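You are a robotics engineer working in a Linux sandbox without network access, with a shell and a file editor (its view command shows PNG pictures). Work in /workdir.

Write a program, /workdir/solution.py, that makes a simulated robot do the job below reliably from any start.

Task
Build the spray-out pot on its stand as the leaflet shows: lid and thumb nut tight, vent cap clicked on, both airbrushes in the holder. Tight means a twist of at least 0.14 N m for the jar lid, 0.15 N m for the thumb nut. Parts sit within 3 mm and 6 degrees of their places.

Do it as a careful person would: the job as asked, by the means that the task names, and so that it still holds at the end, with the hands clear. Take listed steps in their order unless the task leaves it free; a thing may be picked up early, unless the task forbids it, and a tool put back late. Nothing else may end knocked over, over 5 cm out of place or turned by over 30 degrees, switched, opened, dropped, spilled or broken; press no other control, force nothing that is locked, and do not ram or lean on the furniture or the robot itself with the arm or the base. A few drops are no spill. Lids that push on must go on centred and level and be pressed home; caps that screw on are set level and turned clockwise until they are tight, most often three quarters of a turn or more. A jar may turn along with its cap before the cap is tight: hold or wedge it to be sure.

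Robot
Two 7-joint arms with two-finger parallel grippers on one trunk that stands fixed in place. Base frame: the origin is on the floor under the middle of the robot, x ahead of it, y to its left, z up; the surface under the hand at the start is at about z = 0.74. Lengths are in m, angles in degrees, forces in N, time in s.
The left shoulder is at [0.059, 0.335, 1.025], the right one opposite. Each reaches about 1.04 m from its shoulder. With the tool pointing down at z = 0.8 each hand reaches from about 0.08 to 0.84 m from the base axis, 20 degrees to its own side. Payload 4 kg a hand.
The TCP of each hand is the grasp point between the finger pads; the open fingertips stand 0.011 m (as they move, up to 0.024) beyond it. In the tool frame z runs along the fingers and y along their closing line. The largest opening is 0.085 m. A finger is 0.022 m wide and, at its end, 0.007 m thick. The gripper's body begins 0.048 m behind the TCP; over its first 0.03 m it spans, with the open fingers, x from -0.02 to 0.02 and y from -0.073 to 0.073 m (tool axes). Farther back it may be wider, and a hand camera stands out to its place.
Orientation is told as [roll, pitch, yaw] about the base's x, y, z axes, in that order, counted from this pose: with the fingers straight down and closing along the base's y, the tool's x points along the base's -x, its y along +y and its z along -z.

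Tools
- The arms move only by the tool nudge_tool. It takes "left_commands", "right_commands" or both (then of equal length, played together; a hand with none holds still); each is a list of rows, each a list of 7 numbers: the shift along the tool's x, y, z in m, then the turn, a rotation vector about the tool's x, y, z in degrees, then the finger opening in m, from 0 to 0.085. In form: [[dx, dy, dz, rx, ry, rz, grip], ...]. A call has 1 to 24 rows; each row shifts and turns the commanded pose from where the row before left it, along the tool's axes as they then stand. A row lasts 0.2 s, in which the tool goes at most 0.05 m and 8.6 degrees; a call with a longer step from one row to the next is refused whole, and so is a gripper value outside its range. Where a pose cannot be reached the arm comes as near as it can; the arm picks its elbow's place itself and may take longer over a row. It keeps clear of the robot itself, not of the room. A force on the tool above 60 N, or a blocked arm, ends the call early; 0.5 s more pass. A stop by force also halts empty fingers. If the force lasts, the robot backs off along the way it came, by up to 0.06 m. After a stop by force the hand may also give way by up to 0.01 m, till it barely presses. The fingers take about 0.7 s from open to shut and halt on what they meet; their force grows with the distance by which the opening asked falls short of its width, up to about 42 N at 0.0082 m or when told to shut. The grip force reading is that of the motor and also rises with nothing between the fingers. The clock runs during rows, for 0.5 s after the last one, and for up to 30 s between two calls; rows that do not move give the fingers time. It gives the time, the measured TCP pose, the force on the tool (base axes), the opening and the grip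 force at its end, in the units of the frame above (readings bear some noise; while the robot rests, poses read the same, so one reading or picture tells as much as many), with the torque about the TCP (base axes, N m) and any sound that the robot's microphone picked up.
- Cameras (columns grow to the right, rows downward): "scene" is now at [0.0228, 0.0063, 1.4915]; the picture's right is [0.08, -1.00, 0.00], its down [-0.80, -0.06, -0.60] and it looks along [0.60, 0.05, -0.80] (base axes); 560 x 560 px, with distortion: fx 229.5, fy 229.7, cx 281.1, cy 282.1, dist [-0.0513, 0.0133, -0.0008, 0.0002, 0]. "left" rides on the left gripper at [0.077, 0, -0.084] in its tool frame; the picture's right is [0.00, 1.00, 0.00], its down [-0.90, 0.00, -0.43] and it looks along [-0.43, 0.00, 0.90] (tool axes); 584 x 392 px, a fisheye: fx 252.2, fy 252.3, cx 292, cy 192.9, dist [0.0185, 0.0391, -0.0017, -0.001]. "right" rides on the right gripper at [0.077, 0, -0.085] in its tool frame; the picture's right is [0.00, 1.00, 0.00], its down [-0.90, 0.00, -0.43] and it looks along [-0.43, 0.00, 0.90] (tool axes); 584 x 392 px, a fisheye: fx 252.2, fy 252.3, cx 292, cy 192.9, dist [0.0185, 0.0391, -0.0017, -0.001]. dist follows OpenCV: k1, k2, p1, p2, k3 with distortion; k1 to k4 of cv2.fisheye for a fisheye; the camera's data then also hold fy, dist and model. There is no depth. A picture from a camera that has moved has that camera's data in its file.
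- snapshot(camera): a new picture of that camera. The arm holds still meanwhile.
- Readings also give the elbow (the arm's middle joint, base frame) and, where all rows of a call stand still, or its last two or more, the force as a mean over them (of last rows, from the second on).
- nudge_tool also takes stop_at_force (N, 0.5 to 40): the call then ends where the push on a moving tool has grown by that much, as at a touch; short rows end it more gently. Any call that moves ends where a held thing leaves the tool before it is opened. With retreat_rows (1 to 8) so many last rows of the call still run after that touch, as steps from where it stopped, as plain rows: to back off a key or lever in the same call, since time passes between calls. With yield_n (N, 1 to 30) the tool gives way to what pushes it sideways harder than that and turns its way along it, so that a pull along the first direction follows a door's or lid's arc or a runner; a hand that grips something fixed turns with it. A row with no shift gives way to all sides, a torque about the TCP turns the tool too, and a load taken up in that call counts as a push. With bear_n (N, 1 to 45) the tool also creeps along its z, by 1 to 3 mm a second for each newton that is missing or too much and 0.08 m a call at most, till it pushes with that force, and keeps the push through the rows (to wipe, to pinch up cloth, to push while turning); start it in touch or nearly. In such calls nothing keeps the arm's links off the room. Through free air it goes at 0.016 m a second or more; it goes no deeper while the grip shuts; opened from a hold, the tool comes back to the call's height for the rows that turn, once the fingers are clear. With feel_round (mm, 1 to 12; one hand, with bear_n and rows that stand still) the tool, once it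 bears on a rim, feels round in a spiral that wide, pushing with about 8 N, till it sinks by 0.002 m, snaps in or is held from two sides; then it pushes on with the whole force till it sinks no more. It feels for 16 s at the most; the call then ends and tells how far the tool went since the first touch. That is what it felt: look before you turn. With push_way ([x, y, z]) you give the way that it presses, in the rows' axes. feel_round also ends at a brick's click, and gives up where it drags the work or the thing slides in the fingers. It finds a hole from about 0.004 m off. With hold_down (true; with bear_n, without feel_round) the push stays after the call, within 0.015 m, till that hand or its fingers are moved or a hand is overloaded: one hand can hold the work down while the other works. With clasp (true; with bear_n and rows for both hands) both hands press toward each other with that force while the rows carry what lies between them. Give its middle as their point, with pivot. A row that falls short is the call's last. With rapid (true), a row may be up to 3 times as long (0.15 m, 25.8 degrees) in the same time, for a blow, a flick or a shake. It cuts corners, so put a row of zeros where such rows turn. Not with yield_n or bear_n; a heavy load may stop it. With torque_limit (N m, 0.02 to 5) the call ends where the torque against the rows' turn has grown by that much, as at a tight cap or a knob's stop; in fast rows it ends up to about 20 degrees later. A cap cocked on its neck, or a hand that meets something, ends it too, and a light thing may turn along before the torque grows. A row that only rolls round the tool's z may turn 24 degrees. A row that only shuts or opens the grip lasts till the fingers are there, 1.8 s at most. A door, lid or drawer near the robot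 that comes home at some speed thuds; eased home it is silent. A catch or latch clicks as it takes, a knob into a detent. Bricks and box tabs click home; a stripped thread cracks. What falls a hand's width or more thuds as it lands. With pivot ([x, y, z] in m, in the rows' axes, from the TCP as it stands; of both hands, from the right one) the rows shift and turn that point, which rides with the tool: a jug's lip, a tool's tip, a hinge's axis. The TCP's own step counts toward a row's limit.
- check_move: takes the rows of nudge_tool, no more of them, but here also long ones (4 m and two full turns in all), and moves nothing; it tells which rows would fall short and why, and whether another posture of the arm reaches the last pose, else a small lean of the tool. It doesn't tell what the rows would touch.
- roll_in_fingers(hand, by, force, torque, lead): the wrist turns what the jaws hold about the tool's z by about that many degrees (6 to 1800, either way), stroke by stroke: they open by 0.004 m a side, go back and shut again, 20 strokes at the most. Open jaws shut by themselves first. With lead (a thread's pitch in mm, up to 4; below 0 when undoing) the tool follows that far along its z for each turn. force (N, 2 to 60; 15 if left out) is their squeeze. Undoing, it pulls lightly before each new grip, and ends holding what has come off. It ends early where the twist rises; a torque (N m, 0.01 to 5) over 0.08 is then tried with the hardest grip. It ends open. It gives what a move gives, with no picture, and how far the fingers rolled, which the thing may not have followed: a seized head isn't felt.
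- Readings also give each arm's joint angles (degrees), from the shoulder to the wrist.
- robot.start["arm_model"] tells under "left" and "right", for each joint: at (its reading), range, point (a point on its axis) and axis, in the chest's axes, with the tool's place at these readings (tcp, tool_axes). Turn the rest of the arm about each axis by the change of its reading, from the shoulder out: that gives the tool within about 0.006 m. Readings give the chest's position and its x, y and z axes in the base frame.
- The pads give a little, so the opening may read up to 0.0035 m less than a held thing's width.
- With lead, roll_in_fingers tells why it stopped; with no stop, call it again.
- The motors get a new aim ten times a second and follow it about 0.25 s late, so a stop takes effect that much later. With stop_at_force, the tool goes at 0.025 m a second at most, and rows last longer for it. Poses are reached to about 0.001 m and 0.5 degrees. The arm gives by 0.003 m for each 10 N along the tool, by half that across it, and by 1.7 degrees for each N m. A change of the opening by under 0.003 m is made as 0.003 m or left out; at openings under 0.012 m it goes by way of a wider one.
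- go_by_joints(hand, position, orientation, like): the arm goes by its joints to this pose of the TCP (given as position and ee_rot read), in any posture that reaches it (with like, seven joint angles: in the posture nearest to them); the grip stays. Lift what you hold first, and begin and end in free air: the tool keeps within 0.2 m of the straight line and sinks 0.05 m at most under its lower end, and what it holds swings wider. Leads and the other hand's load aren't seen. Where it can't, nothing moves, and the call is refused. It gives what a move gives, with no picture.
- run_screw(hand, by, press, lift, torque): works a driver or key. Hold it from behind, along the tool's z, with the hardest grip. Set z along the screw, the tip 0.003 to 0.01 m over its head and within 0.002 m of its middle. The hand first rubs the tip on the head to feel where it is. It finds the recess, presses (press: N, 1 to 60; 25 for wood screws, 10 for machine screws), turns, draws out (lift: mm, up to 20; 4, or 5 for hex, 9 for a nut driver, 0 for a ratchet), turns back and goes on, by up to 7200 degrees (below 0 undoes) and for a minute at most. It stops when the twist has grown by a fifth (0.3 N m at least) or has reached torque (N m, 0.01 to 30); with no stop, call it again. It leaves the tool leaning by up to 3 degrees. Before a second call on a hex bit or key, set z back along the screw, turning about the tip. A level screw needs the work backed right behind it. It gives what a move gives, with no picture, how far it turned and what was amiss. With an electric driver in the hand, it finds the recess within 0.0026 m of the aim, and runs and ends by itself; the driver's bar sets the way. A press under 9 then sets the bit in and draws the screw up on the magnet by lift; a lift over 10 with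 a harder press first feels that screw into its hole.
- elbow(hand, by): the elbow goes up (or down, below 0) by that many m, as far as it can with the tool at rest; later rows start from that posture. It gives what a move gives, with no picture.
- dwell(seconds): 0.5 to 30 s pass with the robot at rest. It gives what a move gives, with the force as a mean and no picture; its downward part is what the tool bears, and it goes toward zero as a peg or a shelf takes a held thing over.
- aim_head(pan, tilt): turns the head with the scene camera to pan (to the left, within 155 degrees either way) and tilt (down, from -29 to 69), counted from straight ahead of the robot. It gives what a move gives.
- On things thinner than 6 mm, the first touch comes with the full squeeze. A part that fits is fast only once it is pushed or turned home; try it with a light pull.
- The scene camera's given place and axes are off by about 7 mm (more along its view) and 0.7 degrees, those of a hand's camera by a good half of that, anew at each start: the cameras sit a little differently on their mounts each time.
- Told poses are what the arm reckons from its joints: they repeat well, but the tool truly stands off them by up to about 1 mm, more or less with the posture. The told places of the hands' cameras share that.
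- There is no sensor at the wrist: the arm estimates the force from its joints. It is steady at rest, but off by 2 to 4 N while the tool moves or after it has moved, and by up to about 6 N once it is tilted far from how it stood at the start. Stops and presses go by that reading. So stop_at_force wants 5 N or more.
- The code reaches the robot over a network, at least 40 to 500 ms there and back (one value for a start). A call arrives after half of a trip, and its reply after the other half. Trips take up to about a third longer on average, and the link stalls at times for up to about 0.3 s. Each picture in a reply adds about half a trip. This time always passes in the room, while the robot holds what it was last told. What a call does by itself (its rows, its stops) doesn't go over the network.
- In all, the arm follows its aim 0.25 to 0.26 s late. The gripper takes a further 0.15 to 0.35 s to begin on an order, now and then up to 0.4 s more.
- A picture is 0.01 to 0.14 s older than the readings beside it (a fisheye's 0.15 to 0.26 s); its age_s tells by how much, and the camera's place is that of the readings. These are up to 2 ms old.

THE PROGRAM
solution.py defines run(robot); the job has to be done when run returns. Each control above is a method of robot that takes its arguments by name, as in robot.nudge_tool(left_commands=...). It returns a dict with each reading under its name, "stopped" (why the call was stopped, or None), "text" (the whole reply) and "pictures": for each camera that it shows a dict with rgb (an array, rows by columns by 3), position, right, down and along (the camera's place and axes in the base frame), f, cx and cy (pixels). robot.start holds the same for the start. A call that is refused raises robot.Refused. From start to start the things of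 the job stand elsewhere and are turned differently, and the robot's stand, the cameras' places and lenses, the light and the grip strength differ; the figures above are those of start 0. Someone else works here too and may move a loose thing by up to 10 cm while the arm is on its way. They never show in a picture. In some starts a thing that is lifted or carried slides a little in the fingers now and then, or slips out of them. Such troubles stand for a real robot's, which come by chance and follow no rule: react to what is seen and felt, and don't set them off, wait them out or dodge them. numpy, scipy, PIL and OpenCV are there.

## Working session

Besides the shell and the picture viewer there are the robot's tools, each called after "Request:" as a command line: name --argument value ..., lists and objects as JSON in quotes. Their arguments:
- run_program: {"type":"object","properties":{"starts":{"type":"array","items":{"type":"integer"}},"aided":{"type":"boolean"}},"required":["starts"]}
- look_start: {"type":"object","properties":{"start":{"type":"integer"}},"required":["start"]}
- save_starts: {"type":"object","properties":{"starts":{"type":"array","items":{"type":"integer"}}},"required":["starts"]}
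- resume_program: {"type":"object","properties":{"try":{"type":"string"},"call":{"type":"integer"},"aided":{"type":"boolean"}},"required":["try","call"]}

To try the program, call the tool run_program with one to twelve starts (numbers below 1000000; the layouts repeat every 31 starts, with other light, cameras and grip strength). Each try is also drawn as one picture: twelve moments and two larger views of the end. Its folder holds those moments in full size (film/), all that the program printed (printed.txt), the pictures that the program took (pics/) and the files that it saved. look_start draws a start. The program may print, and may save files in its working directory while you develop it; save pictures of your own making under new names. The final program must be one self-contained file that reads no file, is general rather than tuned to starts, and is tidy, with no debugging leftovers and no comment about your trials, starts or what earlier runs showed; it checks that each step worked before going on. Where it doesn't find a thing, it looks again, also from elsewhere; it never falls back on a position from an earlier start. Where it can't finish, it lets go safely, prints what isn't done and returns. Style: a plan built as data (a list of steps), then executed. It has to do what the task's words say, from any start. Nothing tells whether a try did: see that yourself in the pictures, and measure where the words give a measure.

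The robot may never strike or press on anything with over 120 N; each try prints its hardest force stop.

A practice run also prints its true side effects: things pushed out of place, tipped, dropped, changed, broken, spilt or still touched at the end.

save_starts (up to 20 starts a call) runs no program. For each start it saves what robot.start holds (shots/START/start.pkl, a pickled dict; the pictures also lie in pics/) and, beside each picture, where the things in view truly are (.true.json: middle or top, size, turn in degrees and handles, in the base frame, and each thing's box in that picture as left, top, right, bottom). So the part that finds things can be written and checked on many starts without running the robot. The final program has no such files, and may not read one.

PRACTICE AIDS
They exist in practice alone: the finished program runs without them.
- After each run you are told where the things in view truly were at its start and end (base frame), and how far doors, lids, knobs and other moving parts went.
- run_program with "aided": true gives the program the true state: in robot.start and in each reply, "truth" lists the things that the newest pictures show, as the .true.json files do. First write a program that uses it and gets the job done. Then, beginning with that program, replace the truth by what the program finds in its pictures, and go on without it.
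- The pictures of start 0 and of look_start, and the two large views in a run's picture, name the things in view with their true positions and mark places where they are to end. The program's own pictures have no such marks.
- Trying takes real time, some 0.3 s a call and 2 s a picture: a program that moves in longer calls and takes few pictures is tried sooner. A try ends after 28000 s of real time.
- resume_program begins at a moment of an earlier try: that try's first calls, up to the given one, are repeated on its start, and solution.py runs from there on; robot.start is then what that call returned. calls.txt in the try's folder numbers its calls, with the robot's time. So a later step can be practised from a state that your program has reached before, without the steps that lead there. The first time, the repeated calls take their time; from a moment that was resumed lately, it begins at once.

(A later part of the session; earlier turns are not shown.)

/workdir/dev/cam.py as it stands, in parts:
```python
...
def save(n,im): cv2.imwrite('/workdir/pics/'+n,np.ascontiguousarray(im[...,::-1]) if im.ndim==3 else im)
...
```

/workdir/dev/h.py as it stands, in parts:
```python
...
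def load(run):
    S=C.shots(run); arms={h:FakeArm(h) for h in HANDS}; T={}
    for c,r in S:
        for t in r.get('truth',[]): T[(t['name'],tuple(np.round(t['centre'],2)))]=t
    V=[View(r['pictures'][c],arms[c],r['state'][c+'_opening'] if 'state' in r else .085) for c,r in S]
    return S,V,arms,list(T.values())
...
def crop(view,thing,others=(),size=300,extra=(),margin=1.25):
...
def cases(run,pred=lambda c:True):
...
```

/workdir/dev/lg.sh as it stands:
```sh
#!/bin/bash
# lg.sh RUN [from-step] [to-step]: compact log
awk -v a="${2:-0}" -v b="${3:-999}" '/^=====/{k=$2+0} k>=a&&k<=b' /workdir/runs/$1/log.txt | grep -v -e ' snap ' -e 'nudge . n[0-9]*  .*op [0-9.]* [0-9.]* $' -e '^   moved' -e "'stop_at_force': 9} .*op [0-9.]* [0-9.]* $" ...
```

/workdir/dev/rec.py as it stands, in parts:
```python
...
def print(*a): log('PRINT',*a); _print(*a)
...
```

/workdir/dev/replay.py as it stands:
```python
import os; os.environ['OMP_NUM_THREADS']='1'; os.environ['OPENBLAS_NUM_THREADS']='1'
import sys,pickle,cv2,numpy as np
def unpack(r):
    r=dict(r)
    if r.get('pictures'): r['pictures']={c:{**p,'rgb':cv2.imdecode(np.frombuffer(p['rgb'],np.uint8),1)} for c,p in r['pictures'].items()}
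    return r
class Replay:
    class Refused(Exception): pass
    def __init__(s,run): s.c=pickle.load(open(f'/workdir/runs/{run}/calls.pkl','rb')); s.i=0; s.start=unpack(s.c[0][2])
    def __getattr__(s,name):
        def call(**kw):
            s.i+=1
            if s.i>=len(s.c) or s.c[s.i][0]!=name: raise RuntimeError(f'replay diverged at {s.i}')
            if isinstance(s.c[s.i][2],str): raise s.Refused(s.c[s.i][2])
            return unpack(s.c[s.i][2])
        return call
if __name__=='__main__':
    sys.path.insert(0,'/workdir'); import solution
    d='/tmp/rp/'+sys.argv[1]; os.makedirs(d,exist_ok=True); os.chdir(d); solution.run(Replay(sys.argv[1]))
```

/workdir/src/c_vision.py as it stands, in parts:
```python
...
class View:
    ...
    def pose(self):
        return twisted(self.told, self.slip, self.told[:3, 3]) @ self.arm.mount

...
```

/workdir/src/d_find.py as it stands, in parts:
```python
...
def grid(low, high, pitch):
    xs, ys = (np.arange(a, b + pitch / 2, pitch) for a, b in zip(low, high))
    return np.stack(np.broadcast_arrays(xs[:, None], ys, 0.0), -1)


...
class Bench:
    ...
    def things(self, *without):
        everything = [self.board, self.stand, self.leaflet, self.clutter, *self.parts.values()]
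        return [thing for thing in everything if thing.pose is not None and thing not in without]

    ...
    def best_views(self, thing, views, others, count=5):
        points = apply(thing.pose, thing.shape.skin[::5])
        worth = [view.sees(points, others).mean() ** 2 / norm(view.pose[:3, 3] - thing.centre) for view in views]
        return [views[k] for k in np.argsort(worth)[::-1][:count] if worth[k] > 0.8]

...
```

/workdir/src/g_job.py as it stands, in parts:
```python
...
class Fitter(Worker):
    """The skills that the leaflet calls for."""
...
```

Request:
run_program --starts '[0,1,2,6,11,16,20,22]' --aided true

```text
start 0: the program ran to its end; ended at 172 s after 84 calls; force stops 0; side effects: none; picture: runs/023_start0/film.png
truly, at the start (base frame, m): jar middle [0.637, 0.273, 0.78], turned 82.0 degrees; splash guard middle [0.834, 0.265, 0.759], turned -85.0 degrees; vent filter middle [0.512, 0.254, 0.752], turned -117.0 degrees; square post middle [0.758, -0.25, 0.8], turned -90.0 degrees; holder bar middle [0.703, 0.063, 0.754], turned -84.0 degrees; red-handled airbrush middle [0.616, -0.174, 0.78], turned -90.0 degrees; red-handled airbrush middle [0.616, -0.244, 0.78], turned -90.0 degrees; jar lid middle [0.596, 0.175, 0.763], turned -90.0 degrees; vent cap middle [0.784, -0.071, 0.756], turned -28.0 degrees; thumb nut middle [0.762, 0.187, 0.753], turned 17.0 degrees; pot stand middle [0.613, 0.0, 0.765], turned -90.0 degrees; pot board middle [0.658, 0.0, 0.751], turned -90.0 degrees; pad box middle [0.573, 0.505, 0.754], turned -2.0 degrees; ink middle [0.538, -0.495, 0.777], turned -90.0 degrees; polish tin middle [0.563, 0.585, 0.753], turned -90.0 degrees
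truly, at the end (base frame, m): jar middle [0.613, 0.062, 0.792], turned 53.0 degrees; splash guard middle [0.834, 0.265, 0.759], turned -85.0 degrees; vent filter middle [0.512, 0.254, 0.752], turned -117.0 degrees; square post middle [0.758, -0.25, 0.8], turned -90.0 degrees; holder bar middle [0.703, 0.063, 0.754], turned -84.0 degrees; red-handled airbrush middle [0.616, -0.174, 0.78], turned -90.0 degrees; red-handled airbrush middle [0.616, -0.244, 0.78], turned -90.0 degrees; jar lid middle [0.596, 0.175, 0.763], turned -90.0 degrees; vent cap middle [0.784, -0.071, 0.756], turned -28.0 degrees; thumb nut middle [0.762, 0.187, 0.753], turned 17.0 degrees; ink middle [0.538, -0.495, 0.777], turned -90.0 degrees; thinner middle [0.543, -0.565, 0.777], turned -90.0 degrees; pad box middle [0.573, 0.505, 0.754], turned -2.0 degrees; fixative middle [0.608, -0.53, 0.777], turned -90.0 degrees; polish tin middle [0.563, 0.585, 0.753], turned -90.0 degrees; folded white t-shirt middle [0.403, -0.71, 0.771], turned -89.0 degrees
truly, parts that move: brown carton right wall turns from 90 (shut) to 0 (open) degrees: 2 at the start, 2 to 2 on the way, 2 at the end
hang the splash guard into the jar: the splash guard cannot be taken to a better place
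hang the splash guard into the jar: the splash guard cannot be taken to a better place
hang the splash guard into the jar: the splash guard cannot be taken to a better place
hang the splash guard into the jar: the splash guard cannot be taken to a better place
hang the splash guard into the jar: the splash guard cannot be taken to a better place
hang the splash guard into the jar: the splash guard cannot be taken to a better place
hang the splash guard into the jar: the splash guard cannot be taken to a better place
hang the splash guard into the jar: the splash guard cannot be taken to a better place
FAILED hang the splash guard into the jar
NOT DONE

start 1: the program ran to its end; ended at 1110 s after 464 calls; force stops 0; side effects: none; picture: runs/023_start1/film.png
truly, at the start (base frame, m): jar middle [0.691, 0.307, 0.78], turned -176.0 degrees; splash guard middle [0.592, 0.355, 0.765], turned -172.0 degrees; vent filter middle [0.472, 0.082, 0.754], turned 76.0 degrees; square post middle [0.708, -0.2, 0.8], turned -90.0 degrees; holder bar middle [0.728, 0.076, 0.754], turned 127.0 degrees; red-handled airbrush middle [0.566, -0.125, 0.78], turned -90.0 degrees; red-handled airbrush middle [0.577, -0.278, 0.75], turned 75.0 degrees; jar lid middle [0.458, 0.262, 0.762], turned -86.0 degrees; vent cap middle [0.678, 0.22, 0.756], turned -94.0 degrees; thumb nut middle [0.724, -0.102, 0.753], turned 169.0 degrees; ink middle [0.488, -0.445, 0.777], turned -90.0 degrees; pot stand middle [0.563, 0.05, 0.765], turned -90.0 degrees; pot board middle [0.608, 0.05, 0.751], turned -90.0 degrees; fixative middle [0.558, -0.48, 0.777], turned -90.0 degrees; thinner middle [0.493, -0.515, 0.777], turned -90.0 degrees; pad box middle [0.523, 0.555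, 0.754], turned -2.0 degrees
truly, at the end (base frame, m): jar middle [0.564, 0.112, 0.792], turned -28.0 degrees; square post middle [0.563, -0.008, 0.812], turned -90.0 degrees; holder bar middle [0.563, -0.008, 0.851], turned 88.0 degrees; red-handled airbrush middle [0.57, 0.032, 0.874], turned -91.0 degrees; red-handled airbrush middle [0.567, -0.048, 0.875], turned -92.0 degrees; jar lid middle [0.562, 0.112, 0.833], turned -91.0 degrees; vent cap middle [0.564, 0.112, 0.853], turned -123.0 degrees; thumb nut middle [0.563, -0.008, 0.862], turned 167.0 degrees; thinner middle [0.493, -0.515, 0.777], turned -90.0 degrees; ink middle [0.488, -0.445, 0.777], turned -90.0 degrees; fixative middle [0.558, -0.48, 0.777], turned -90.0 degrees; pad box middle [0.523, 0.555, 0.754], turned -2.0 degrees; polish tin middle [0.513, 0.635, 0.753], turned -90.0 degrees; folded white t-shirt middle [0.353, -0.66, 0.771], turned -89.0 degrees; folded white t-shirt middle [0.363, -0.656, 0.75], turned -91.0 degrees; caddy middle [0.543, -0.665, 0.757], turned -90.0 degrees
done

start 2: the program ran to its end; ended at 1031 s after 487 calls; force stops 0; side effects: none; picture: runs/023_start2/film.png
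truly, at the start (base frame, m): jar middle [0.732, 0.317, 0.78], turned -117.0 degrees; splash guard middle [0.645, 0.335, 0.765], turned 22.0 degrees; vent filter middle [0.534, 0.265, 0.754], turned -50.0 degrees; square post middle [0.758, -0.2, 0.8], turned -90.0 degrees; holder bar middle [0.725, -0.077, 0.754], turned -177.0 degrees; red-handled airbrush middle [0.616, -0.125, 0.78], turned -90.0 degrees; red-handled airbrush middle [0.513, -0.206, 0.751], turned -12.0 degrees; jar lid middle [0.508, 0.193, 0.762], turned 138.0 degrees; vent cap middle [0.776, 0.225, 0.756], turned 109.0 degrees; thumb nut middle [0.698, 0.166, 0.753], turned 18.0 degrees; pot stand middle [0.613, 0.05, 0.765], turned -90.0 degrees; ink middle [0.538, -0.445, 0.777], turned -90.0 degrees; pot board middle [0.658, 0.05, 0.751], turned -90.0 degrees; fixative middle [0.608, -0.48, 0.777], turned -90.0 degrees; pad box middle [0.573, 0.555, 0.754], turned -2.0 degrees; thinner middle [0.543, -0.515, 0.777], turned -90.0 degrees
truly, at the end (base frame, m): jar middle [0.615, 0.112, 0.792], turned 180.0 degrees; square post middle [0.613, -0.008, 0.812], turned -90.0 degrees; holder bar middle [0.612, -0.008, 0.851], turned -90.0 degrees; red-handled airbrush middle [0.617, 0.032, 0.874], turned -90.0 degrees; red-handled airbrush middle [0.617, -0.049, 0.875], turned -89.0 degrees; jar lid middle [0.612, 0.112, 0.833], turned -90.0 degrees; vent cap middle [0.615, 0.112, 0.853], turned 107.0 degrees; thumb nut middle [0.612, -0.008, 0.862], turned -42.0 degrees; thinner middle [0.543, -0.515, 0.777], turned -90.0 degrees; ink middle [0.538, -0.445, 0.777], turned -90.0 degrees; fixative middle [0.608, -0.48, 0.777], turned -90.0 degrees; pad box middle [0.573, 0.555, 0.754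], turned -2.0 degrees; folded white t-shirt middle [0.403, -0.66, 0.771], turned -89.0 degrees; folded white t-shirt middle [0.413, -0.656, 0.75], turned -91.0 degrees; polish tin middle [0.563, 0.635, 0.753], turned -90.0 degrees; caddy middle [0.593, -0.665, 0.757], turned -90.0 degrees
truly, parts that move: brown carton right wall turns from 90 (shut) to 0 (open) degrees: 2 at the start, 2 to 2 on the way, 2 at the end
click the vent cap on: the left arm was stopped: stopped in row 3 (left hand): the held thing left the tool; the commanded pose is now the measured one
done

start 6: the program ran to its end; ended at 1072 s after 509 calls; force stops 0; side effects: none; picture: runs/023_start6/film.png
truly, at the start (base frame, m): jar middle [0.714, 0.373, 0.78], turned -62.0 degrees; splash guard middle [0.599, 0.401, 0.765], turned 83.0 degrees; vent filter middle [0.535, 0.246, 0.754], turned 174.0 degrees; square post middle [0.708, -0.15, 0.8], turned -90.0 degrees; holder bar middle [0.615, 0.3, 0.754], turned 69.0 degrees; red-handled airbrush middle [0.566, -0.074, 0.78], turned -90.0 degrees; red-handled airbrush middle [0.557, -0.231, 0.749], turned 77.0 degrees; jar lid middle [0.457, 0.13, 0.762], turned 5.0 degrees; vent cap middle [0.701, 0.29, 0.756], turned 176.0 degrees; thumb nut middle [0.753, -0.003, 0.752], turned -46.0 degrees; pad box middle [0.523, 0.605, 0.754], turned -2.0 degrees; pot stand middle [0.563, 0.1, 0.765], turned -90.0 degrees; pot board middle [0.608, 0.1, 0.751], turned -90.0 degrees; polish tin middle [0.513, 0.685, 0.753], turned -90.0 degrees; ink middle [0.488, -0.395, 0.777], turned -90.0 degrees
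truly, at the end (base frame, m): jar middle [0.564, 0.163, 0.792], turned -33.0 degrees; square post middle [0.562, 0.042, 0.812], turned -90.0 degrees; holder bar middle [0.562, 0.042, 0.851], turned 89.0 degrees; red-handled airbrush middle [0.566, 0.082, 0.875], turned -92.0 degrees; red-handled airbrush middle [0.565, 0.003, 0.875], turned -91.0 degrees; jar lid middle [0.561, 0.163, 0.833], turned -89.0 degrees; vent cap middle [0.564, 0.163, 0.853], turned 176.0 degrees; thumb nut middle [0.561, 0.042, 0.862], turned -124.0 degrees; thinner middle [0.493, -0.465, 0.777], turned -90.0 degrees; ink middle [0.488, -0.395, 0.777], turned -90.0 degrees; fixative middle [0.558, -0.43, 0.777], turned -90.0 degrees; folded white t-shirt middle [0.353, -0.61, 0.771], turned -89.0 degrees; pad box middle [0.523, 0.605, 0.754], turned -2.0 degrees; folded white t-shirt middle [0.363, -0.606, 0.75], turned -91.0 degrees; caddy middle [0.543, -0.615, 0.757], turned -90.0 degrees; polish tin middle [0.513, 0.685, 0.753], turned -90.0 degrees
set the filter into the lid: the filter is no longer where it was
done

start 11: the program ran to its end; ended at 578 s after 335 calls; force stops 0; side effects: none; picture: runs/023_start11/film.png
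truly, at the start (base frame, m): jar middle [0.692, 0.286, 0.78], turned 128.0 degrees; splash guard middle [0.475, 0.344, 0.759], turned 178.0 degrees; vent filter middle [0.592, 0.289, 0.754], turned -159.0 degrees; square post middle [0.708, -0.25, 0.8], turned -90.0 degrees; holder bar middle [0.753, 0.021, 0.752], turned -91.0 degrees; red-handled airbrush middle [0.573, -0.345, 0.749], turned 56.0 degrees; red-handled airbrush middle [0.566, -0.245, 0.78], turned -90.0 degrees; jar lid middle [0.469, 0.209, 0.763], turned -59.0 degrees; vent cap middle [0.619, 0.152, 0.756], turned -40.0 degrees; thumb nut middle [0.728, 0.119, 0.753], turned -160.0 degrees; pad box middle [0.523, 0.505, 0.754], turned -2.0 degrees; polish tin middle [0.513, 0.585, 0.753], turned -90.0 degrees; pot stand middle [0.563, 0.0, 0.765], turned -90.0 degrees; pot board middle [0.608, 0.0, 0.751], turned -90.0 degrees; lacquer bottle middle [0.548, 0.665, 0.777], turned -90.0 degrees
truly, at the end (base frame, m): jar middle [0.564, 0.062, 0.792], turned -113.0 degrees; square post middle [0.563, -0.058, 0.812], turned -90.0 degrees; holder bar middle [0.754, 0.021, 0.752], turned -91.0 degrees; red-handled airbrush middle [0.573, -0.345, 0.749], turned 56.0 degrees; red-handled airbrush middle [0.566, -0.244, 0.78], turned -92.0 degrees; jar lid middle [0.561, 0.062, 0.833], turned -90.0 degrees; vent cap middle [0.564, 0.062, 0.853], turned -68.0 degrees; thumb nut middle [0.728, 0.119, 0.753], turned -160.0 degrees; ink middle [0.488, -0.495, 0.777], turned -90.0 degrees; thinner middle [0.493, -0.565, 0.777], turned -90.0 degrees; fixative middle [0.558, -0.53, 0.777], turned -90.0 degrees; pad box middle [0.523, 0.505, 0.754], turned -2.0 degrees; polish tin middle [0.513, 0.585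, 0.753], turned -90.0 degrees; lacquer bottle middle [0.548, 0.665, 0.777], turned -90.0 degrees; folded white t-shirt middle [0.353, -0.71, 0.771], turned -89.0 degrees; folded white t-shirt middle [0.363, -0.706, 0.75], turned -91.0 degrees
truly, parts that move: brown carton right top flap turns from 90 (shut) to 0 (open) degrees: -0 at the start, -0 to -0 on the way, -0 at the end
set the lid on the jar: the lid has slid in the fingers
set the filter into the lid: the filter has slid in the fingers
set the filter into the lid: the filter has slid in the fingers
set the holder bar on the post: the holder bar cannot be taken to a better place
set the holder bar on the post: the holder bar cannot be taken to a better place
set the holder bar on the post: the holder bar cannot be taken to a better place
set the holder bar on the post: the holder bar cannot be taken to a better place
set the holder bar on the post: the holder bar cannot be taken to a better place
set the holder bar on the post: the holder bar cannot be taken to a better place
set the holder bar on the post: the holder bar cannot be taken to a better place
set the holder bar on the post: the holder bar cannot be taken to a better place
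FAILED set the holder bar on the post
NOT DONE

start 16: the program ran to its end; ended at 1115 s after 508 calls; force stops 0; side effects: none; picture: runs/023_start16/film.png
truly, at the start (base frame, m): jar middle [0.764, 0.234, 0.78], turned 36.0 degrees; splash guard middle [0.489, 0.125, 0.759], turned -128.0 degrees; vent filter middle [0.558, 0.292, 0.754], turned -2.0 degrees; square post middle [0.758, -0.25, 0.8], turned -90.0 degrees; holder bar middle [0.754, -0.167, 0.754], turned -114.0 degrees; red-handled airbrush middle [0.616, -0.174, 0.78], turned -90.0 degrees; red-handled airbrush middle [0.468, -0.155, 0.747], turned 119.0 degrees; jar lid middle [0.596, 0.175, 0.763], turned -90.0 degrees; vent cap middle [0.674, 0.167, 0.756], turned 52.0 degrees; thumb nut middle [0.77, -0.045, 0.753], turned 112.0 degrees; folded white t-shirt middle [0.403, -0.71, 0.771], turned -89.0 degrees; thinner middle [0.543, -0.565, 0.777], turned -90.0 degrees; folded white t-shirt middle [0.413, -0.705, 0.75], turned -91.0 degrees; ink middle [0.538, -0.495, 0.777], turned -90.0 degrees; fixative middle [0.608, -0.53, 0.777], turned -90.0 degrees; caddy middle [0.593, -0.715, 0.757], turned -90.0 degrees
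truly, at the end (base frame, m): jar middle [0.613, 0.061, 0.792], turned -171.0 degrees; square post middle [0.612, -0.059, 0.812], turned -90.0 degrees; holder bar middle [0.611, -0.059, 0.851], turned -92.0 degrees; red-handled airbrush middle [0.616, -0.019, 0.875], turned -92.0 degrees; red-handled airbrush middle [0.615, -0.098, 0.874], turned -91.0 degrees; jar lid middle [0.61, 0.061, 0.833], turned -88.0 degrees; vent cap middle [0.613, 0.061, 0.853], turned 27.0 degrees; thumb nut middle [0.611, -0.059, 0.862], turned 149.0 degrees; ink middle [0.538, -0.495, 0.777], turned -90.0 degrees; thinner middle [0.543, -0.565, 0.777], turned -90.0 degrees; fixative middle [0.608, -0.53, 0.777], turned -90.0 degrees; pad box middle [0.573, 0.505, 0.754], turned -2.0 degrees; polish tin middle [0.563, 0.585, 0.753], turned -90.0 degrees; folded white t-shirt middle [0.403, -0.71, 0.771], turned -89.0 degrees; lacquer bottle middle [0.598, 0.665, 0.777], turned -90.0 degrees; folded white t-shirt middle [0.413, -0.705, 0.75], turned -91.0 degrees
truly, parts that move: brown carton right wall turns from 90 (shut) to 0 (open) degrees: 2 at the start, 2 to 2 on the way, 2 at the end
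set the first airbrush into the holder: the first airbrush has slipped out of the fingers
done

start 20: the program ran to its end; ended at 1090 s after 498 calls; force stops 0; side effects: none; picture: runs/023_start20/film.png
truly, at the start (base frame, m): jar middle [0.763, 0.291, 0.78], turned -110.0 degrees; splash guard middle [0.616, 0.235, 0.765], turned 56.0 degrees; vent filter middle [0.579, 0.319, 0.751], turned 162.0 degrees; square post middle [0.758, -0.25, 0.8], turned -90.0 degrees; holder bar middle [0.732, 0.081, 0.754], turned 82.0 degrees; red-handled airbrush middle [0.616, -0.174, 0.78], turned -90.0 degrees; red-handled airbrush middle [0.635, -0.333, 0.749], turned 139.0 degrees; jar lid middle [0.507, 0.136, 0.762], turned 97.0 degrees; vent cap middle [0.79, -0.004, 0.756], turned 122.0 degrees; thumb nut middle [0.749, 0.207, 0.753], turned -122.0 degrees; pot stand middle [0.613, 0.0, 0.765], turned -90.0 degrees; pad box middle [0.573, 0.505, 0.754], turned -2.0 degrees; pot board middle [0.658, 0.0, 0.751], turned -90.0 degrees; ink middle [0.538, -0.495, 0.777], turned -90.0 degrees
truly, at the end (base frame, m): jar middle [0.614, 0.063, 0.792], turned -172.0 degrees; square post middle [0.613, -0.058, 0.812], turned -90.0 degrees; holder bar middle [0.613, -0.058, 0.851], turned 88.0 degrees; red-handled airbrush middle [0.619, -0.017, 0.874], turned -91.0 degrees; red-handled airbrush middle [0.616, -0.097, 0.875], turned -91.0 degrees; jar lid middle [0.611, 0.063, 0.833], turned -90.0 degrees; vent cap middle [0.614, 0.063, 0.853], turned 149.0 degrees; thumb nut middle [0.613, -0.058, 0.862], turned -159.0 degrees; ink middle [0.538, -0.495, 0.777], turned -90.0 degrees; thinner middle [0.543, -0.565, 0.777], turned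 -90.0 degrees; pad box middle [0.573, 0.505, 0.754], turned -2.0 degrees; fixative middle [0.608, -0.53, 0.777], turned -90.0 degrees; polish tin middle [0.563, 0.585, 0.753], turned -90.0 degrees; lacquer bottle middle [0.598, 0.665, 0.777], turned -90.0 degrees; folded white t-shirt middle [0.403, -0.71, 0.771], turned -89.0 degrees; folded white t-shirt middle [0.413, -0.705, 0.75], turned -91.0 degrees
truly, parts that move: brown carton right wall turns from 90 (shut) to 0 (open) degrees: 2 at the start, 2 to 2 on the way, 2 at the end; brown carton right top flap turns from 90 (shut) to 0 (open) degrees: -0 at the start, -0 to -0 on the way, -0 at the end
set the second airbrush into the holder: the second airbrush has slipped out of the fingers
done

start 22: the program ran to its end; ended at 269 s after 133 calls; force stops 0; side effects: none; picture: runs/023_start22/film.png
truly, at the start (base frame, m): jar middle [0.794, 0.391, 0.78], turned -92.0 degrees; splash guard middle [0.611, 0.387, 0.765], turned 103.0 degrees; vent filter middle [0.522, 0.17, 0.754], turned -121.0 degrees; square post middle [0.758, -0.15, 0.8], turned -90.0 degrees; holder bar middle [0.753, 0.192, 0.754], turned 176.0 degrees; red-handled airbrush middle [0.533, -0.22, 0.751], turned 52.0 degrees; red-handled airbrush middle [0.616, -0.144, 0.78], turned -90.0 degrees; jar lid middle [0.558, 0.301, 0.763], turned -105.0 degrees; vent cap middle [0.674, 0.29, 0.756], turned 59.0 degrees; thumb nut middle [0.709, 0.041, 0.753], turned -49.0 degrees; folded white t-shirt middle [0.403, -0.61, 0.771], turned -89.0 degrees; thinner middle [0.543, -0.465, 0.777], turned -90.0 degrees; folded white t-shirt middle [0.413, -0.605, 0.75], turned -91.0 degrees; caddy middle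 [0.593, -0.615, 0.757], turned -90.0 degrees; ink middle [0.538, -0.395, 0.777], turned -90.0 degrees; fixative middle [0.608, -0.43, 0.777], turned -90.0 degrees
truly, at the end (base frame, m): jar middle [0.614, 0.163, 0.792], turned -125.0 degrees; splash guard middle [0.613, 0.163, 0.819], turned 79.0 degrees; vent filter middle [0.522, 0.17, 0.754], turned -121.0 degrees; square post middle [0.758, -0.15, 0.8], turned -90.0 degrees; holder bar middle [0.753, 0.192, 0.754], turned 176.0 degrees; red-handled airbrush middle [0.533, -0.22, 0.751], turned 52.0 degrees; red-handled airbrush middle [0.616, -0.144, 0.78], turned -90.0 degrees; jar lid middle [0.611, 0.164, 0.838], turned -120.0 degrees; vent cap middle [0.674, 0.29, 0.756], turned 59.0 degrees; thumb nut middle [0.709, 0.041, 0.753], turned -49.0 degrees; thinner middle [0.543, -0.465, 0.777], turned -90.0 degrees; folded white t-shirt middle [0.403, -0.61, 0.771], turned -89.0 degrees; ink middle [0.538, -0.395, 0.777], turned -90.0 degrees; folded white t-shirt middle [0.413, -0.605, 0.75], turned -91.0 degrees; fixative middle [0.608, -0.43, 0.777], turned -90.0 degrees; pad box middle [0.573, 0.605, 0.754], turned -2.0 degrees
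screw the lid tight: the jar cannot be held from any side
screw the lid tight: the jar cannot be held from any side
screw the lid tight: the jar cannot be held from any side
screw the lid tight: the jar cannot be held from any side
screw the lid tight: the jar cannot be held from any side
screw the lid tight: the jar cannot be held from any side
screw the lid tight: the jar cannot be held from any side
screw the lid tight: the jar cannot be held from any side
FAILED screw the lid tight
NOT DONE
```

```bash
cd /workdir; for r in 023_start16 023_start20; do grep -n -B9 -A3 "PRINT set" runs/$r/log.txt | grep -v snap | sed -e 's/ T \[[^]]*\]//' | cut -c1-260; echo; done; grep -B7 -A8 "PRINT click" runs/023_start2/log.txt | grep -v snap| sed -e 's/ T \[[^]]*\]//' | cut -c1-260
```

```text
434-  #373 t875.3 nudge r n1  [0.6127, -0.0589, 0.918] [0.1, 0.0, 78.5] F [1.1, -0.3, 0.9] op 0.0338 0.0 
435-  #374 t878.9 nudge r n14  [0.6221, -0.19, 0.8543] [-12.0, 6.5, 179.7] F [-0.8, 0.0, 0.6] op 0.0338 0.0 
437-SHOWS ['pick'] first airbrush True [0.69] [ 610.6 -173.   780.2] tilt 6.6 yaw -8.4 err [ 0.8  0.1 -0.6] true tilt 8 yaw -98.0
438-  #377 t881.6 nudge r n1  [0.6207, -0.1872, 0.8423] [-12.1, 6.5, 171.8] F [0.4, 0.1, 0.5] op 0.0338 0.1 
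439-  #378 t884.3 nudge r n10 {'stop_at_force': 9} [0.6271, -0.1782, 0.7976] [-12.0, 6.5, 172.0] F [0.0, 0.0, 0.8] op 0.0338 0.0 
440-  #379 t885.8 nudge r n1  [0.6272, -0.1779, 0.7975] [-12.0, 6.5, 172.0] F [0.2, 0.1, 0.8] op 0.0118 41.2 
441-  #380 t887.2 nudge r n4  [0.627, -0.1792, 0.8257] [-12.0, 6.5, 172.0] F [-0.5, -0.6, -1.1] op 0.0118 41.1 
442-  #381 t889.2 nudge r n10  [0.6282, -0.1478, 0.9606] [-12.1, 5.4, 173.0] F [-0.9, -1.4, 0.3] op 0.0 30.9 stopped in row 6 (right hand): the held thing left the tool
443:PRINT set the first airbrush into the holder: the first airbrush has slipped out of the fingers
444-  #384 t892.9 nudge r n1  [0.6278, -0.148, 0.9604] [-12.2, 5.3, 173.1] F [-0.4, 0.0, 1.4] op 0.0122 0.0 
445-  #385 t895.8 nudge r n11 {'stop_at_force': 15} [0.6219, -0.1578, 1.0092] [-12.2, 5.3, 173.0] F [0.7, -0.8, -1.0] op 0.0122 0.1 
446-  #386 t897.3 nudge r n2  [0.599, -0.1767, 0.9453] [-0.1, 0.3, 179.9] F [1.1, -0.2, 1.2] op 0.0122 0.0 

478-  #411 t937.7 nudge l n10  [0.4497, 0.4995, 1.0296] [0.1, 0.2, 70.2] F [1.4, 0.1, -0.1] op 0.0364 0.0 
479-  #412 t939.0 nudge r n1  [0.6364, -0.0371, 0.9438] [-14.7, -1.3, 177.5] F [0.4, -1.3, 1.2] op 0.0332 0.1 
480-  #413 t941.7 nudge r n9  [0.6596, -0.3516, 0.8026] [-4.8, -5.3, 157.5] F [1.5, 0.3, 1.6] op 0.0332 0.0 
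482-SHOWS ['pick'] second airbrush True [0.64] [ 628.6 -332.2  750.8] tilt 94.8 yaw -22.0 err [-0.2 -0.1  1.4] true tilt 92 yaw 139.0
483-  #416 t944.2 nudge r n1  [0.6603, -0.3489, 0.7895] [-4.6, -5.7, 158.0] F [-0.3, -0.8, 1.5] op 0.0332 0.0 
484-  #417 t945.9 nudge r n5 {'stop_at_force': 9} [0.6589, -0.3463, 0.7668] [-4.8, -5.2, 158.0] F [0.4, -1.6, 2.3] op 0.0332 0.1 
485-  #418 t947.2 nudge r n1  [0.6589, -0.3464, 0.7666] [-4.9, -5.2, 158.0] F [0.4, -1.4, 2.3] op 0.0116 23.5 
486-  #419 t948.9 nudge r n3  [0.6592, -0.3466, 0.7867] [-4.8, -5.2, 158.0] F [0.3, -0.7, -0.2] op 0.0 18.7 stopped in row 3 (right hand): the held thing left the tool
487:PRINT set the second airbrush into the holder: the second airbrush has slipped out of the fingers
488-  #422 t952.6 nudge r n1  [0.6591, -0.3465, 0.7867] [-4.8, -5.2, 158.0] F [0.4, -0.9, -0.2] op 0.012 0.1 
489-  #423 t954.7 nudge r n7 {'stop_at_force': 15} [0.6609, -0.3505, 0.8166] [-4.8, -5.1, 158.0] F [1.0, -1.0, 0.9] op 0.012 0.1 
490-  #424 t956.6 nudge r n3  [0.6244, -0.3335, 0.9182] [-0.2, 0.2, -179.8] F [0.7, -1.0, 0.0] op 0.012 0.0 

  #246 t472.6 nudge l n8 {'bear_n': 15} [0.6148, 0.1123, 0.8874] [0.2, 0.2, -150.1] F [-3.3, 0.0, 16.3] op 0.012 0.0 
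  #247 t474.8 nudge l n8 {'bear_n': 4} [0.6142, 0.1125, 0.8879] [0.0, 0.0, -150.0] F [-0.7, -1.9, 3.4] op 0.012 0.1 
  #248 t477.0 nudge l n8 {'bear_n': 25} [0.6153, 0.1121, 0.8871] [0.4, 0.3, -150.1] F [-4.7, -0.4, 26.0] op 0.0127 1.8 
  #249 t479.2 nudge l n8 {'bear_n': 4} [0.6146, 0.1128, 0.8879] [0.0, 0.0, -150.1] F [-0.6, -2.3, 4.5] op 0.012 0.1 
  #251 t483.6 nudge l n8 {'bear_n': 4} [0.6147, 0.1128, 0.8867] [0.0, 0.0, -150.1] F [-0.4, -0.7, 3.0] op 0.012 0.0 
  #252 t484.5 nudge l n3  [0.6138, 0.1135, 0.9005] [0.0, 0.0, -150.0] F [0.9, -0.3, 1.1] op 0.012 0.1 stopped in row 3 (left hand): the held thing left the tool
PRINT click the vent cap on: the left arm was stopped: stopped in row 3 (left hand): the held thing left the tool; the commanded pose is now the measured one
  #255 t487.5 nudge l n1  [0.6137, 0.1135, 0.9005] [0.0, 0.0, -150.0] F [0.9, -1.2, 1.5] op 0.012 0.1 
  #256 t488.4 nudge l n1  [0.6137, 0.1135, 0.9005] [0.0, 0.0, -150.0] F [0.9, -1.1, 1.5] op 0.012 0.0 
  #257 t491.1 nudge l n9 {'stop_at_force': 6} [0.6146, 0.1128, 0.8866] [-0.1, 0.0, -150.0] F [-0.4, 0.9, 4.5] op 0.012 0.1 stopped in row 9 (left hand): TOUCH
  #258 t493.3 nudge l n8 {'bear_n': 15} [0.6151, 0.1126, 0.8863] [0.1, 0.1, -150.1] F [-3.4, 2.0, 14.9] op 0.012 0.6 
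  #259 t495.5 nudge l n8 {'bear_n': 4} [0.6147, 0.1128, 0.8866] [0.0, 0.0, -150.0] F [0.7, -0.3, 4.0] op 0.012 0.2 
  #260 t496.7 nudge l n3  [0.6138, 0.1134, 0.9085] [0.0, 0.0, -150.0] F [-0.1, -0.4, 1.6] op 0.012 0.1 
```

```bash
cd /workdir; W=200 bash dev/lg.sh 023_start11 1 9 | grep -v -e TWIST -e twist -e roll_ | head -70; grep -B3 -A1 -e "PRINT set" -e "FIND filter" runs/023_start6/log.txt | grep -v -e snap -e nudge | cut -c1-200
```

```text
===== 1 40 t 54.2
CHOOSE jar left cost -0.4 open 0.077 take-tilt 0 give-tilt 0 tool [ 0.  0. 53.]
SHOWS ['pick'] jar True [0.62] [692.4 285.4 745.8] tilt 0.3 yaw -0.1 err [ 0.3 -0.4  0.1] true tilt 0 yaw 128.0
SHOWS ['insert'] jar True [0.59, 0.26] [564.   61.2 784.7] tilt 0.2 yaw -30.1 err [-0.   0.1 -0. ] true tilt 0 yaw 98.0
  #58 t116.6 nudge l n12 {'stop_at_force': 6} [0.5629, 0.0617, 0.81] [-0.3, 0.1, 29.9] F [0.6, -0.1, 1.6] op 0.0544 42.9 stopped in row 12 (left hand): TOUCH
INSERTED jar proud -0.2
SHOWS ['check'] jar True [0.63, 0.4] [563.9  61.  757.1] tilt 1.4 yaw -29.9 err [ 0.4 -0.4 -0.6] true tilt 0 yaw 98.0
CHECK jar True [ 0.2 -0.9 -1. ]
===== 2 65 t 123.3
CHOOSE splash guard left cost 7.8 open 0.038 take-tilt 8 give-tilt 65 tool [-13.8   0.   49.9]
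SHOWS ['pick'] splash guard True [0.71] [477.7 324.8 751.9] tilt 69.5 yaw 114.6 err [ 1.1 -1.4 -0.5] true tilt 71 yaw 178.0
SHOWS ['insert'] splash guard True [0.67, 0.73] [561.8  62.4 838.5] tilt 1.2 yaw 29.8 err [ 0.1 -0.4  0.6] true tilt 2 yaw 91.0
  #84 t161.8 nudge l n18 {'stop_at_force': 6} [0.5517, 0.0537, 0.849] [-0.4, 66.4, -150.6] F [-3.3, 0.6, 1.8] op 0.0152 43.8 stopped in row 18 (left hand): TOUCH
INSERTED splash guard proud 1.7
SHOWS ['check'] splash guard True [0.66, 0.57] [563.5  61.  800.5] tilt 0.4 yaw 29.8 err [ 0.6 -0.   0.6] true tilt 0 yaw 91.0
CHECK splash guard True [ 0.6 -1.2  1.3]
===== 3 91 t 169.5
CHOOSE lid left cost 1.1 open 0.079 take-tilt 3 give-tilt 0 tool [ 0.   0.  31.5]
SHOWS ['pick'] lid True [0.41] [472.  209.6 746.4] tilt 3.4 yaw -89.7 err [2.1 3.4 0.7] true tilt 0 yaw -58.0
SHOWS ['insert'] lid True [0.4, 0.51] [562.   62.2 849. ] tilt 1.7 yaw 29.9 err [ 0.3 -0.4  0.5] true tilt 3 yaw -59.0
   JUMP lid [-2.3 -3.9 -0.4] [  2.   -0.4 120.3] 0.6s
PRINT set the lid on the jar: the lid has slid in the fingers
  #109 t197.4 nudge l n3 {'stop_at_force': 15} [0.5622, 0.0622, 0.8917] [0.0, 0.0, -90.4] F [-0.5, -0.1, -0.2] op 0.0584 44.1 
CHOOSE lid left cost 0.1 open 0.000 take-tilt 0 give-tilt 2 tool [ 0.1  0.5 31.9]
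SHOWS ['insert'] lid True [0.44, 0.5] [562.6  62.2 849.3] tilt 0.5 yaw 30.2 err [-0.4 -0.  -0.2] true tilt 1 yaw -59.0
  #120 t214.5 nudge l n14 {'stop_at_force': 6} [0.5629, 0.062, 0.8529] [2.1, -1.1, -91.4] F [0.9, 0.3, -0.2] op 0.0584 43.6 stopped in row 14 (left hand): TOUCH
INSERTED lid proud 1.4
SHOWS ['check'] lid True [0.46, 0.6] [562.3  61.1 820.5] tilt 0.4 yaw 29.9 err [ 0.3 -0.  -0.1] true tilt 0 yaw -60.0
CHECK lid True [-0.1 -0.5  0.8]
===== 4 126 t 219.3
SHOWS ['straddle'] lid True [0.39, 0.42] [562.3  61.9 821.2] tilt 0.8 yaw 29.2 err [0.3 0.5 0.6] true tilt 0 yaw -60.0
   JUMP lid [ 0.4 -1.1  0.4] [ 0.6 -0.  -9.9] 0.6s
   JUMP lid [ 0.5 -1.5 -0.1] [-0.3 -0.6 -5.9] 0.6s
===== 5 186 t 359.5
SHOWS ['straddle'] lid True [0.52, 0.49] [562.9  61.3 816.4] tilt 0.2 yaw -147.0 err [ 0.  -0.4  0.8] true tilt 0 yaw 122.0
===== 6 208 t 396.7
CHOOSE filter left cost 0.8 open 0.044 take-tilt 0 give-tilt 0 tool [ 0.   0.  31.4]
SHOWS ['pick'] filter True [0.74] [592.1 287.8 745.6] tilt 0.1 yaw 6.0 err [ 0.1 -1.2 -0.5] true tilt 0 yaw -159.0
SHOWS ['insert'] filter True [0.62, 0.28] [561.1  60.3 858.9] tilt 27.5 yaw -32.6 err [ 1.1  0.2 -3.1] true tilt 1 yaw 164.0
   JUMP filter [ 1.3  0.4 -2.5] [-14.8  23.2   0.4] 1.0s
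PRINT set the filter into the lid: the filter has slid in the fingers
  #228 t429.6 nudge l n3 {'stop_at_force': 15} [0.5628, 0.0618, 0.9029] [0.2, 0.0, -150.4] F [-0.3, 0.8, -1.4] op 0.0216 44.1 
CHOOSE filter left cost 1.1 open 0.000 take-tilt 0 give-tilt 28 tool [ -6.4 -11.6  30.3]
SHOWS ['insert'] filter True [0.53, 0.67] [564.7  63.2 863.5] tilt 27.0 yaw -32.7 err [ 0.6  0.3 -0.5] true tilt 27 yaw 161.0
   JUMP filter [-2.2 -1.   2. ] [ 14.  -23.2  -0.8] 0.2s
PRINT set the filter into the lid: the filter has slid in the fingers
  #238 t443.9 nudge l n3 {'stop_at_force': 15} [0.5525, 0.0549, 0.9016] [-1.5, 27.4, -150.1] F [-1.4, 0.9, -0.5] op 0.0216 43.5 
CHOOSE filter left cost 1.3 open 0.000 take-tilt 27 give-tilt 1 tool [ 0.3 -0.5 31. ]
SHOWS ['insert'] filter True [0.46, 0.34] [563.   62.1 860.3] tilt 0.1 yaw -29.8 err [ 0.   0.1 -0.8] true tilt 1 yaw 165.0
  #249 t459.1 nudge l n7 {'stop_at_force': 6} [0.5636, 0.0607, 0.8741] [-1.3, 0.6, -149.3] F [0.2, 1.4, -0.2] op 0.0216 43.4 stopped in row 7 (left hand): TOUCH
INSERTED filter proud -0.5
SHOWS ['check'] filter True [0.79, 0.71] [563.9  61.4 842.7] tilt 0.7 yaw -29.3 err [-0.  -0.6 -0.4] true tilt 0 yaw 165.0
CHECK filter True [ 0.4 -0.4 -0.8]
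===== 7 255 t 463.7
CHOOSE vent cap left cost -0.3 open 0.057 take-tilt 0 give-tilt 0 tool [ 0.   0.  32.5]
SHOWS ['pick'] vent cap True [0.74] [619.2 151.6 746.1] tilt 0.2 yaw -1.7 err [ 0.2 -0.4 -0.1] true tilt 0 yaw -40.0
SHOWS ['insert'] vent cap True [0.58, 0.69] [564.1  61.2 870.5] tilt 0.6 yaw -29.3 err [0.  0.2 0.3] true tilt 0 yaw -67.0
  #273 t489.2 nudge l n12 {'stop_at_force': 6} [0.5636, 0.0615, 0.8774] [0.1, -0.7, -164.9] F [-0.6, 0.8, 2.3] op 0.0356 43.3 stopped in row 12 (left hand): TOUCH
INSERTED vent cap proud 0.5
SHOWS ['check'] vent cap True [0.66, 0.76] [563.5  61.6 843.9] tilt 1.1 yaw -29.9 err [ 0.3 -0.3 -0.3] true tilt 0 yaw -68.0
CHECK vent cap True [ 0.2 -0.1 -0.2]
  #282 t498.8 nudge l n9 {'stop_at_force': 6} [0.5629, 0.0616, 0.8883] [-0.1, -0.1, -164.4] F [1.0, 1.0, 1.8] op 0.0116 0.0 stopped in row 9 (left hand): TOUCH
  #283 t501.0 nudge l n8 {'bear_n': 15} [0.5638, 0.0613, 0.8876] [0.2, 0.2, -164.4] F [-2.4, 2.1, 14.0] op 0.0116 0.3 
  #284 t503.1 nudge l n8 {'bear_n': 4} [0.5633, 0.0615, 0.888] [0.0, 0.1, -164.4] F [0.7, 1.8, 3.5] op 0.0116 0.4 
  #285 t505.3 nudge l n8 {'bear_n': 25} [0.5641, 0.0613, 0.8865] [0.3, 0.2, -164.4] F [-4.9, 4.2, 24.5] op 0.012 1.5 heard: snap
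  #286 t507.5 nudge l n8 {'bear_n': 4} [0.5636, 0.0615, 0.887] [0.0, 0.0, -164.4] F [0.1, 3.2, 4.5] op 0.0116 0.4 
SHOWS ['check'] vent cap True [0.58, 0.74] [564.4  61.2 842.6] tilt 1.1 yaw 0.5 err [ 0.3 -0.6 -0.6] true tilt 0 yaw -68.0
CHECK vent cap True [ 0.5 -0.2 -1.5]
===== 8 291 t 511.1
CHOOSE post right cost -0.1 open 0.036 take-tilt 0 give-tilt 0 tool [ 0.   0.  76.1]
FIND first airbrush True [560.8 -74.1 780.4] tilt 6.6 yaw -0.4 [0.68, 0.59, 0.5] err [ 1.  -0.1 -0.4] true tilt 6 yaw -90.0 4.9s
FIND second airbrush True [ 562.9 -233.8  748.5] tilt 81.6 yaw 153.2 [0.59, 0.49, 0.33] err [-0.2 -1.4 -0.5] true tilt 82 yaw 77.0 4.1s
FIND thumb nut True [750.6  -3.2 745.5] tilt 23.2 yaw 6.0 [0.57, 0.57, 0.52] err [ 0.4 -0.2 -0.1] true tilt 24 yaw -46.0 3.8s
FIND filter True [535.5 246.1 745.7] tilt 0.0 yaw 0.4 [0.69, 0.36, 0.36] err [ 0.5  0.1 -0.4] true tilt 0 yaw 174.0 6.2s
FIND jar True [714.4 373.1 746.1] tilt 0.0 yaw 1.3 [0.49, 0.13, 0.13] err [0.4 0.1 0.4] true tilt 0 yaw -62.0 5.7s
--
SHOWS ['pick'] filter False [0.0] [535.4 246.7 745.7] tilt 0.0 yaw 0.4 err [-27.6 -50.3  -0.4] true tilt 0 yaw 175.0
PRINT set the filter into the lid: the filter is no longer where it was
--
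FIND filter True [563.  297.3 745.9] tilt 0.0 yaw -0.2 [0.64, 0.4, 0.4] err [-0.   0.3 -0.2] true tilt 0 yaw 175.0 1.8s
CHOOSE filter left cost 0.6 open 0.044 take-tilt 0 give-tilt 0 tool [ 0.   0.  31.4] postures [  0.509  41.432 184.089] [  0.556  58.106 169.396] 0.7s
```

```bash
cd /workdir/dev; cat > st.py <<'E'
from h import *
from replay import Replay
def fitter(run,step):
    n,s=pickle.load(open(f'/workdir/runs/{run}/ck.pkl','rb'))[str(step)]
    w=Fitter(Replay(run)); b=w.bench; al={t.name:t for t in [b.board,b.stand,b.leaflet,b.clutter,*b.parts.values()]}
    for k,p in s['poses'].items(): al[k].pose=p
    for k,p in s['sup'].items(): al[k].support=al.get(p); al[k].doubtful=s['doubt'][k]
    for a,d in zip(w.arms,s['arms']): a.__dict__.update(d); a.load=al.get(d['load'])
    return w
E
cat > t15.py <<'E'
from st import *
IM=[]
for run,name in (('023_start0','splash guard'),('023_start11','holder bar'),('023_start11','lid')):
    for c,b,p,V in cases(run,lambda c:c['kind']=='find' and c['part']==name):
        print(run,name,p.pose[:3,3],p.pose[:3,2],p.pose[:3,0],'leaflet',b.leaflet.pose[:3,3])
        IM+=[crop(v,p,b.things(),330,margin=1.3 if name=='lid' else 3.5) for v in b.best_views(p,V,b.things(p))[:5]]
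        IM+=[IM[0]*0]*(-len(IM)%5)
C.save('o.png',C.grid(IM,5))
E
python3 t15.py; grep FIND ../runs/023_start11/log.txt | cut -c1-170
```

```text
023_start0 splash guard [0.8174 0.2655 0.7534] [ 0.9369 -0.0529  0.3455] [ 0.3493  0.1049 -0.9311] leaflet [0.8349 0.0003 0.7435]
023_start11 holder bar [0.7509 0.0201 0.745 ] [0.366  0.0015 0.9306] [ 0.9304 -0.0225 -0.3659] leaflet [0.7871 0.0002 0.7435]
023_start11 lid [0.4718 0.2091 0.7464] [-0.0574  0.019   0.9982] [-0.0059 -0.9998  0.0187] leaflet [0.7871 0.0002 0.7435]
FIND post True [ 708.1 -250.6  746. ] tilt 0.0 yaw -1.1 [0.44] err [ 0.1 -0.6 -0.3] true tilt 0 yaw -90.0 0.1s
FIND lid True [471.8 209.1 746.4] tilt 3.5 yaw -90.3 [0.43, 0.12, 0.08] err [1.8 2.9 0.7] true tilt 0 yaw -59.0 1.2s
FIND holder bar True [750.9  20.1 745. ] tilt 21.5 yaw -1.4 [0.71, 0.7, 0.7] err [ 0.8 -0.9  0.3] true tilt 24 yaw -91.0 4.5s
FIND splash guard True [476.9 326.6 751.7] tilt 69.1 yaw 114.9 [0.54, 0.34, 0.29] err [ 0.1  0.4 -0.5] true tilt 71 yaw 178.0 8.6s
FIND vent cap True [619.2 151.7 746. ] tilt 0.0 yaw -1.7 [0.83, 0.83, 0.42] err [ 0.2 -0.3 -0.2] true tilt 0 yaw -40.0 4.7s
FIND first airbrush True [ 560.3 -244.7  780.5] tilt 6.4 yaw -0.4 [0.66, 0.48, 0.43] err [ 0.6  0.3 -0.4] true tilt 6 yaw -90.0 4.9s
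FIND second airbrush True [ 577.9 -350.   749.3] tilt 81.2 yaw 133.0 [0.52, 0.46, 0.36] err [-0.4 -1.5  0.3] true tilt 82 yaw 56.0 4.1s
FIND thumb nut True [728.2 118.5 746. ] tilt 0.0 yaw 1.7 [0.71, 0.71, 0.71] err [ 0.2 -0.5 -0. ] true tilt 0 yaw -160.0 3.4s
FIND filter True [592.3 288.6 745.6] tilt 0.0 yaw 6.0 [0.65, 0.31, 0.31] err [ 0.3 -0.4 -0.5] true tilt 0 yaw -159.0 6.2s
FIND jar True [691.8 285.2 746. ] tilt 0.0 yaw -0.1 [0.41, 0.13, 0.13] err [-0.2 -0.8  0.3] true tilt 0 yaw 128.0 6.2s
```

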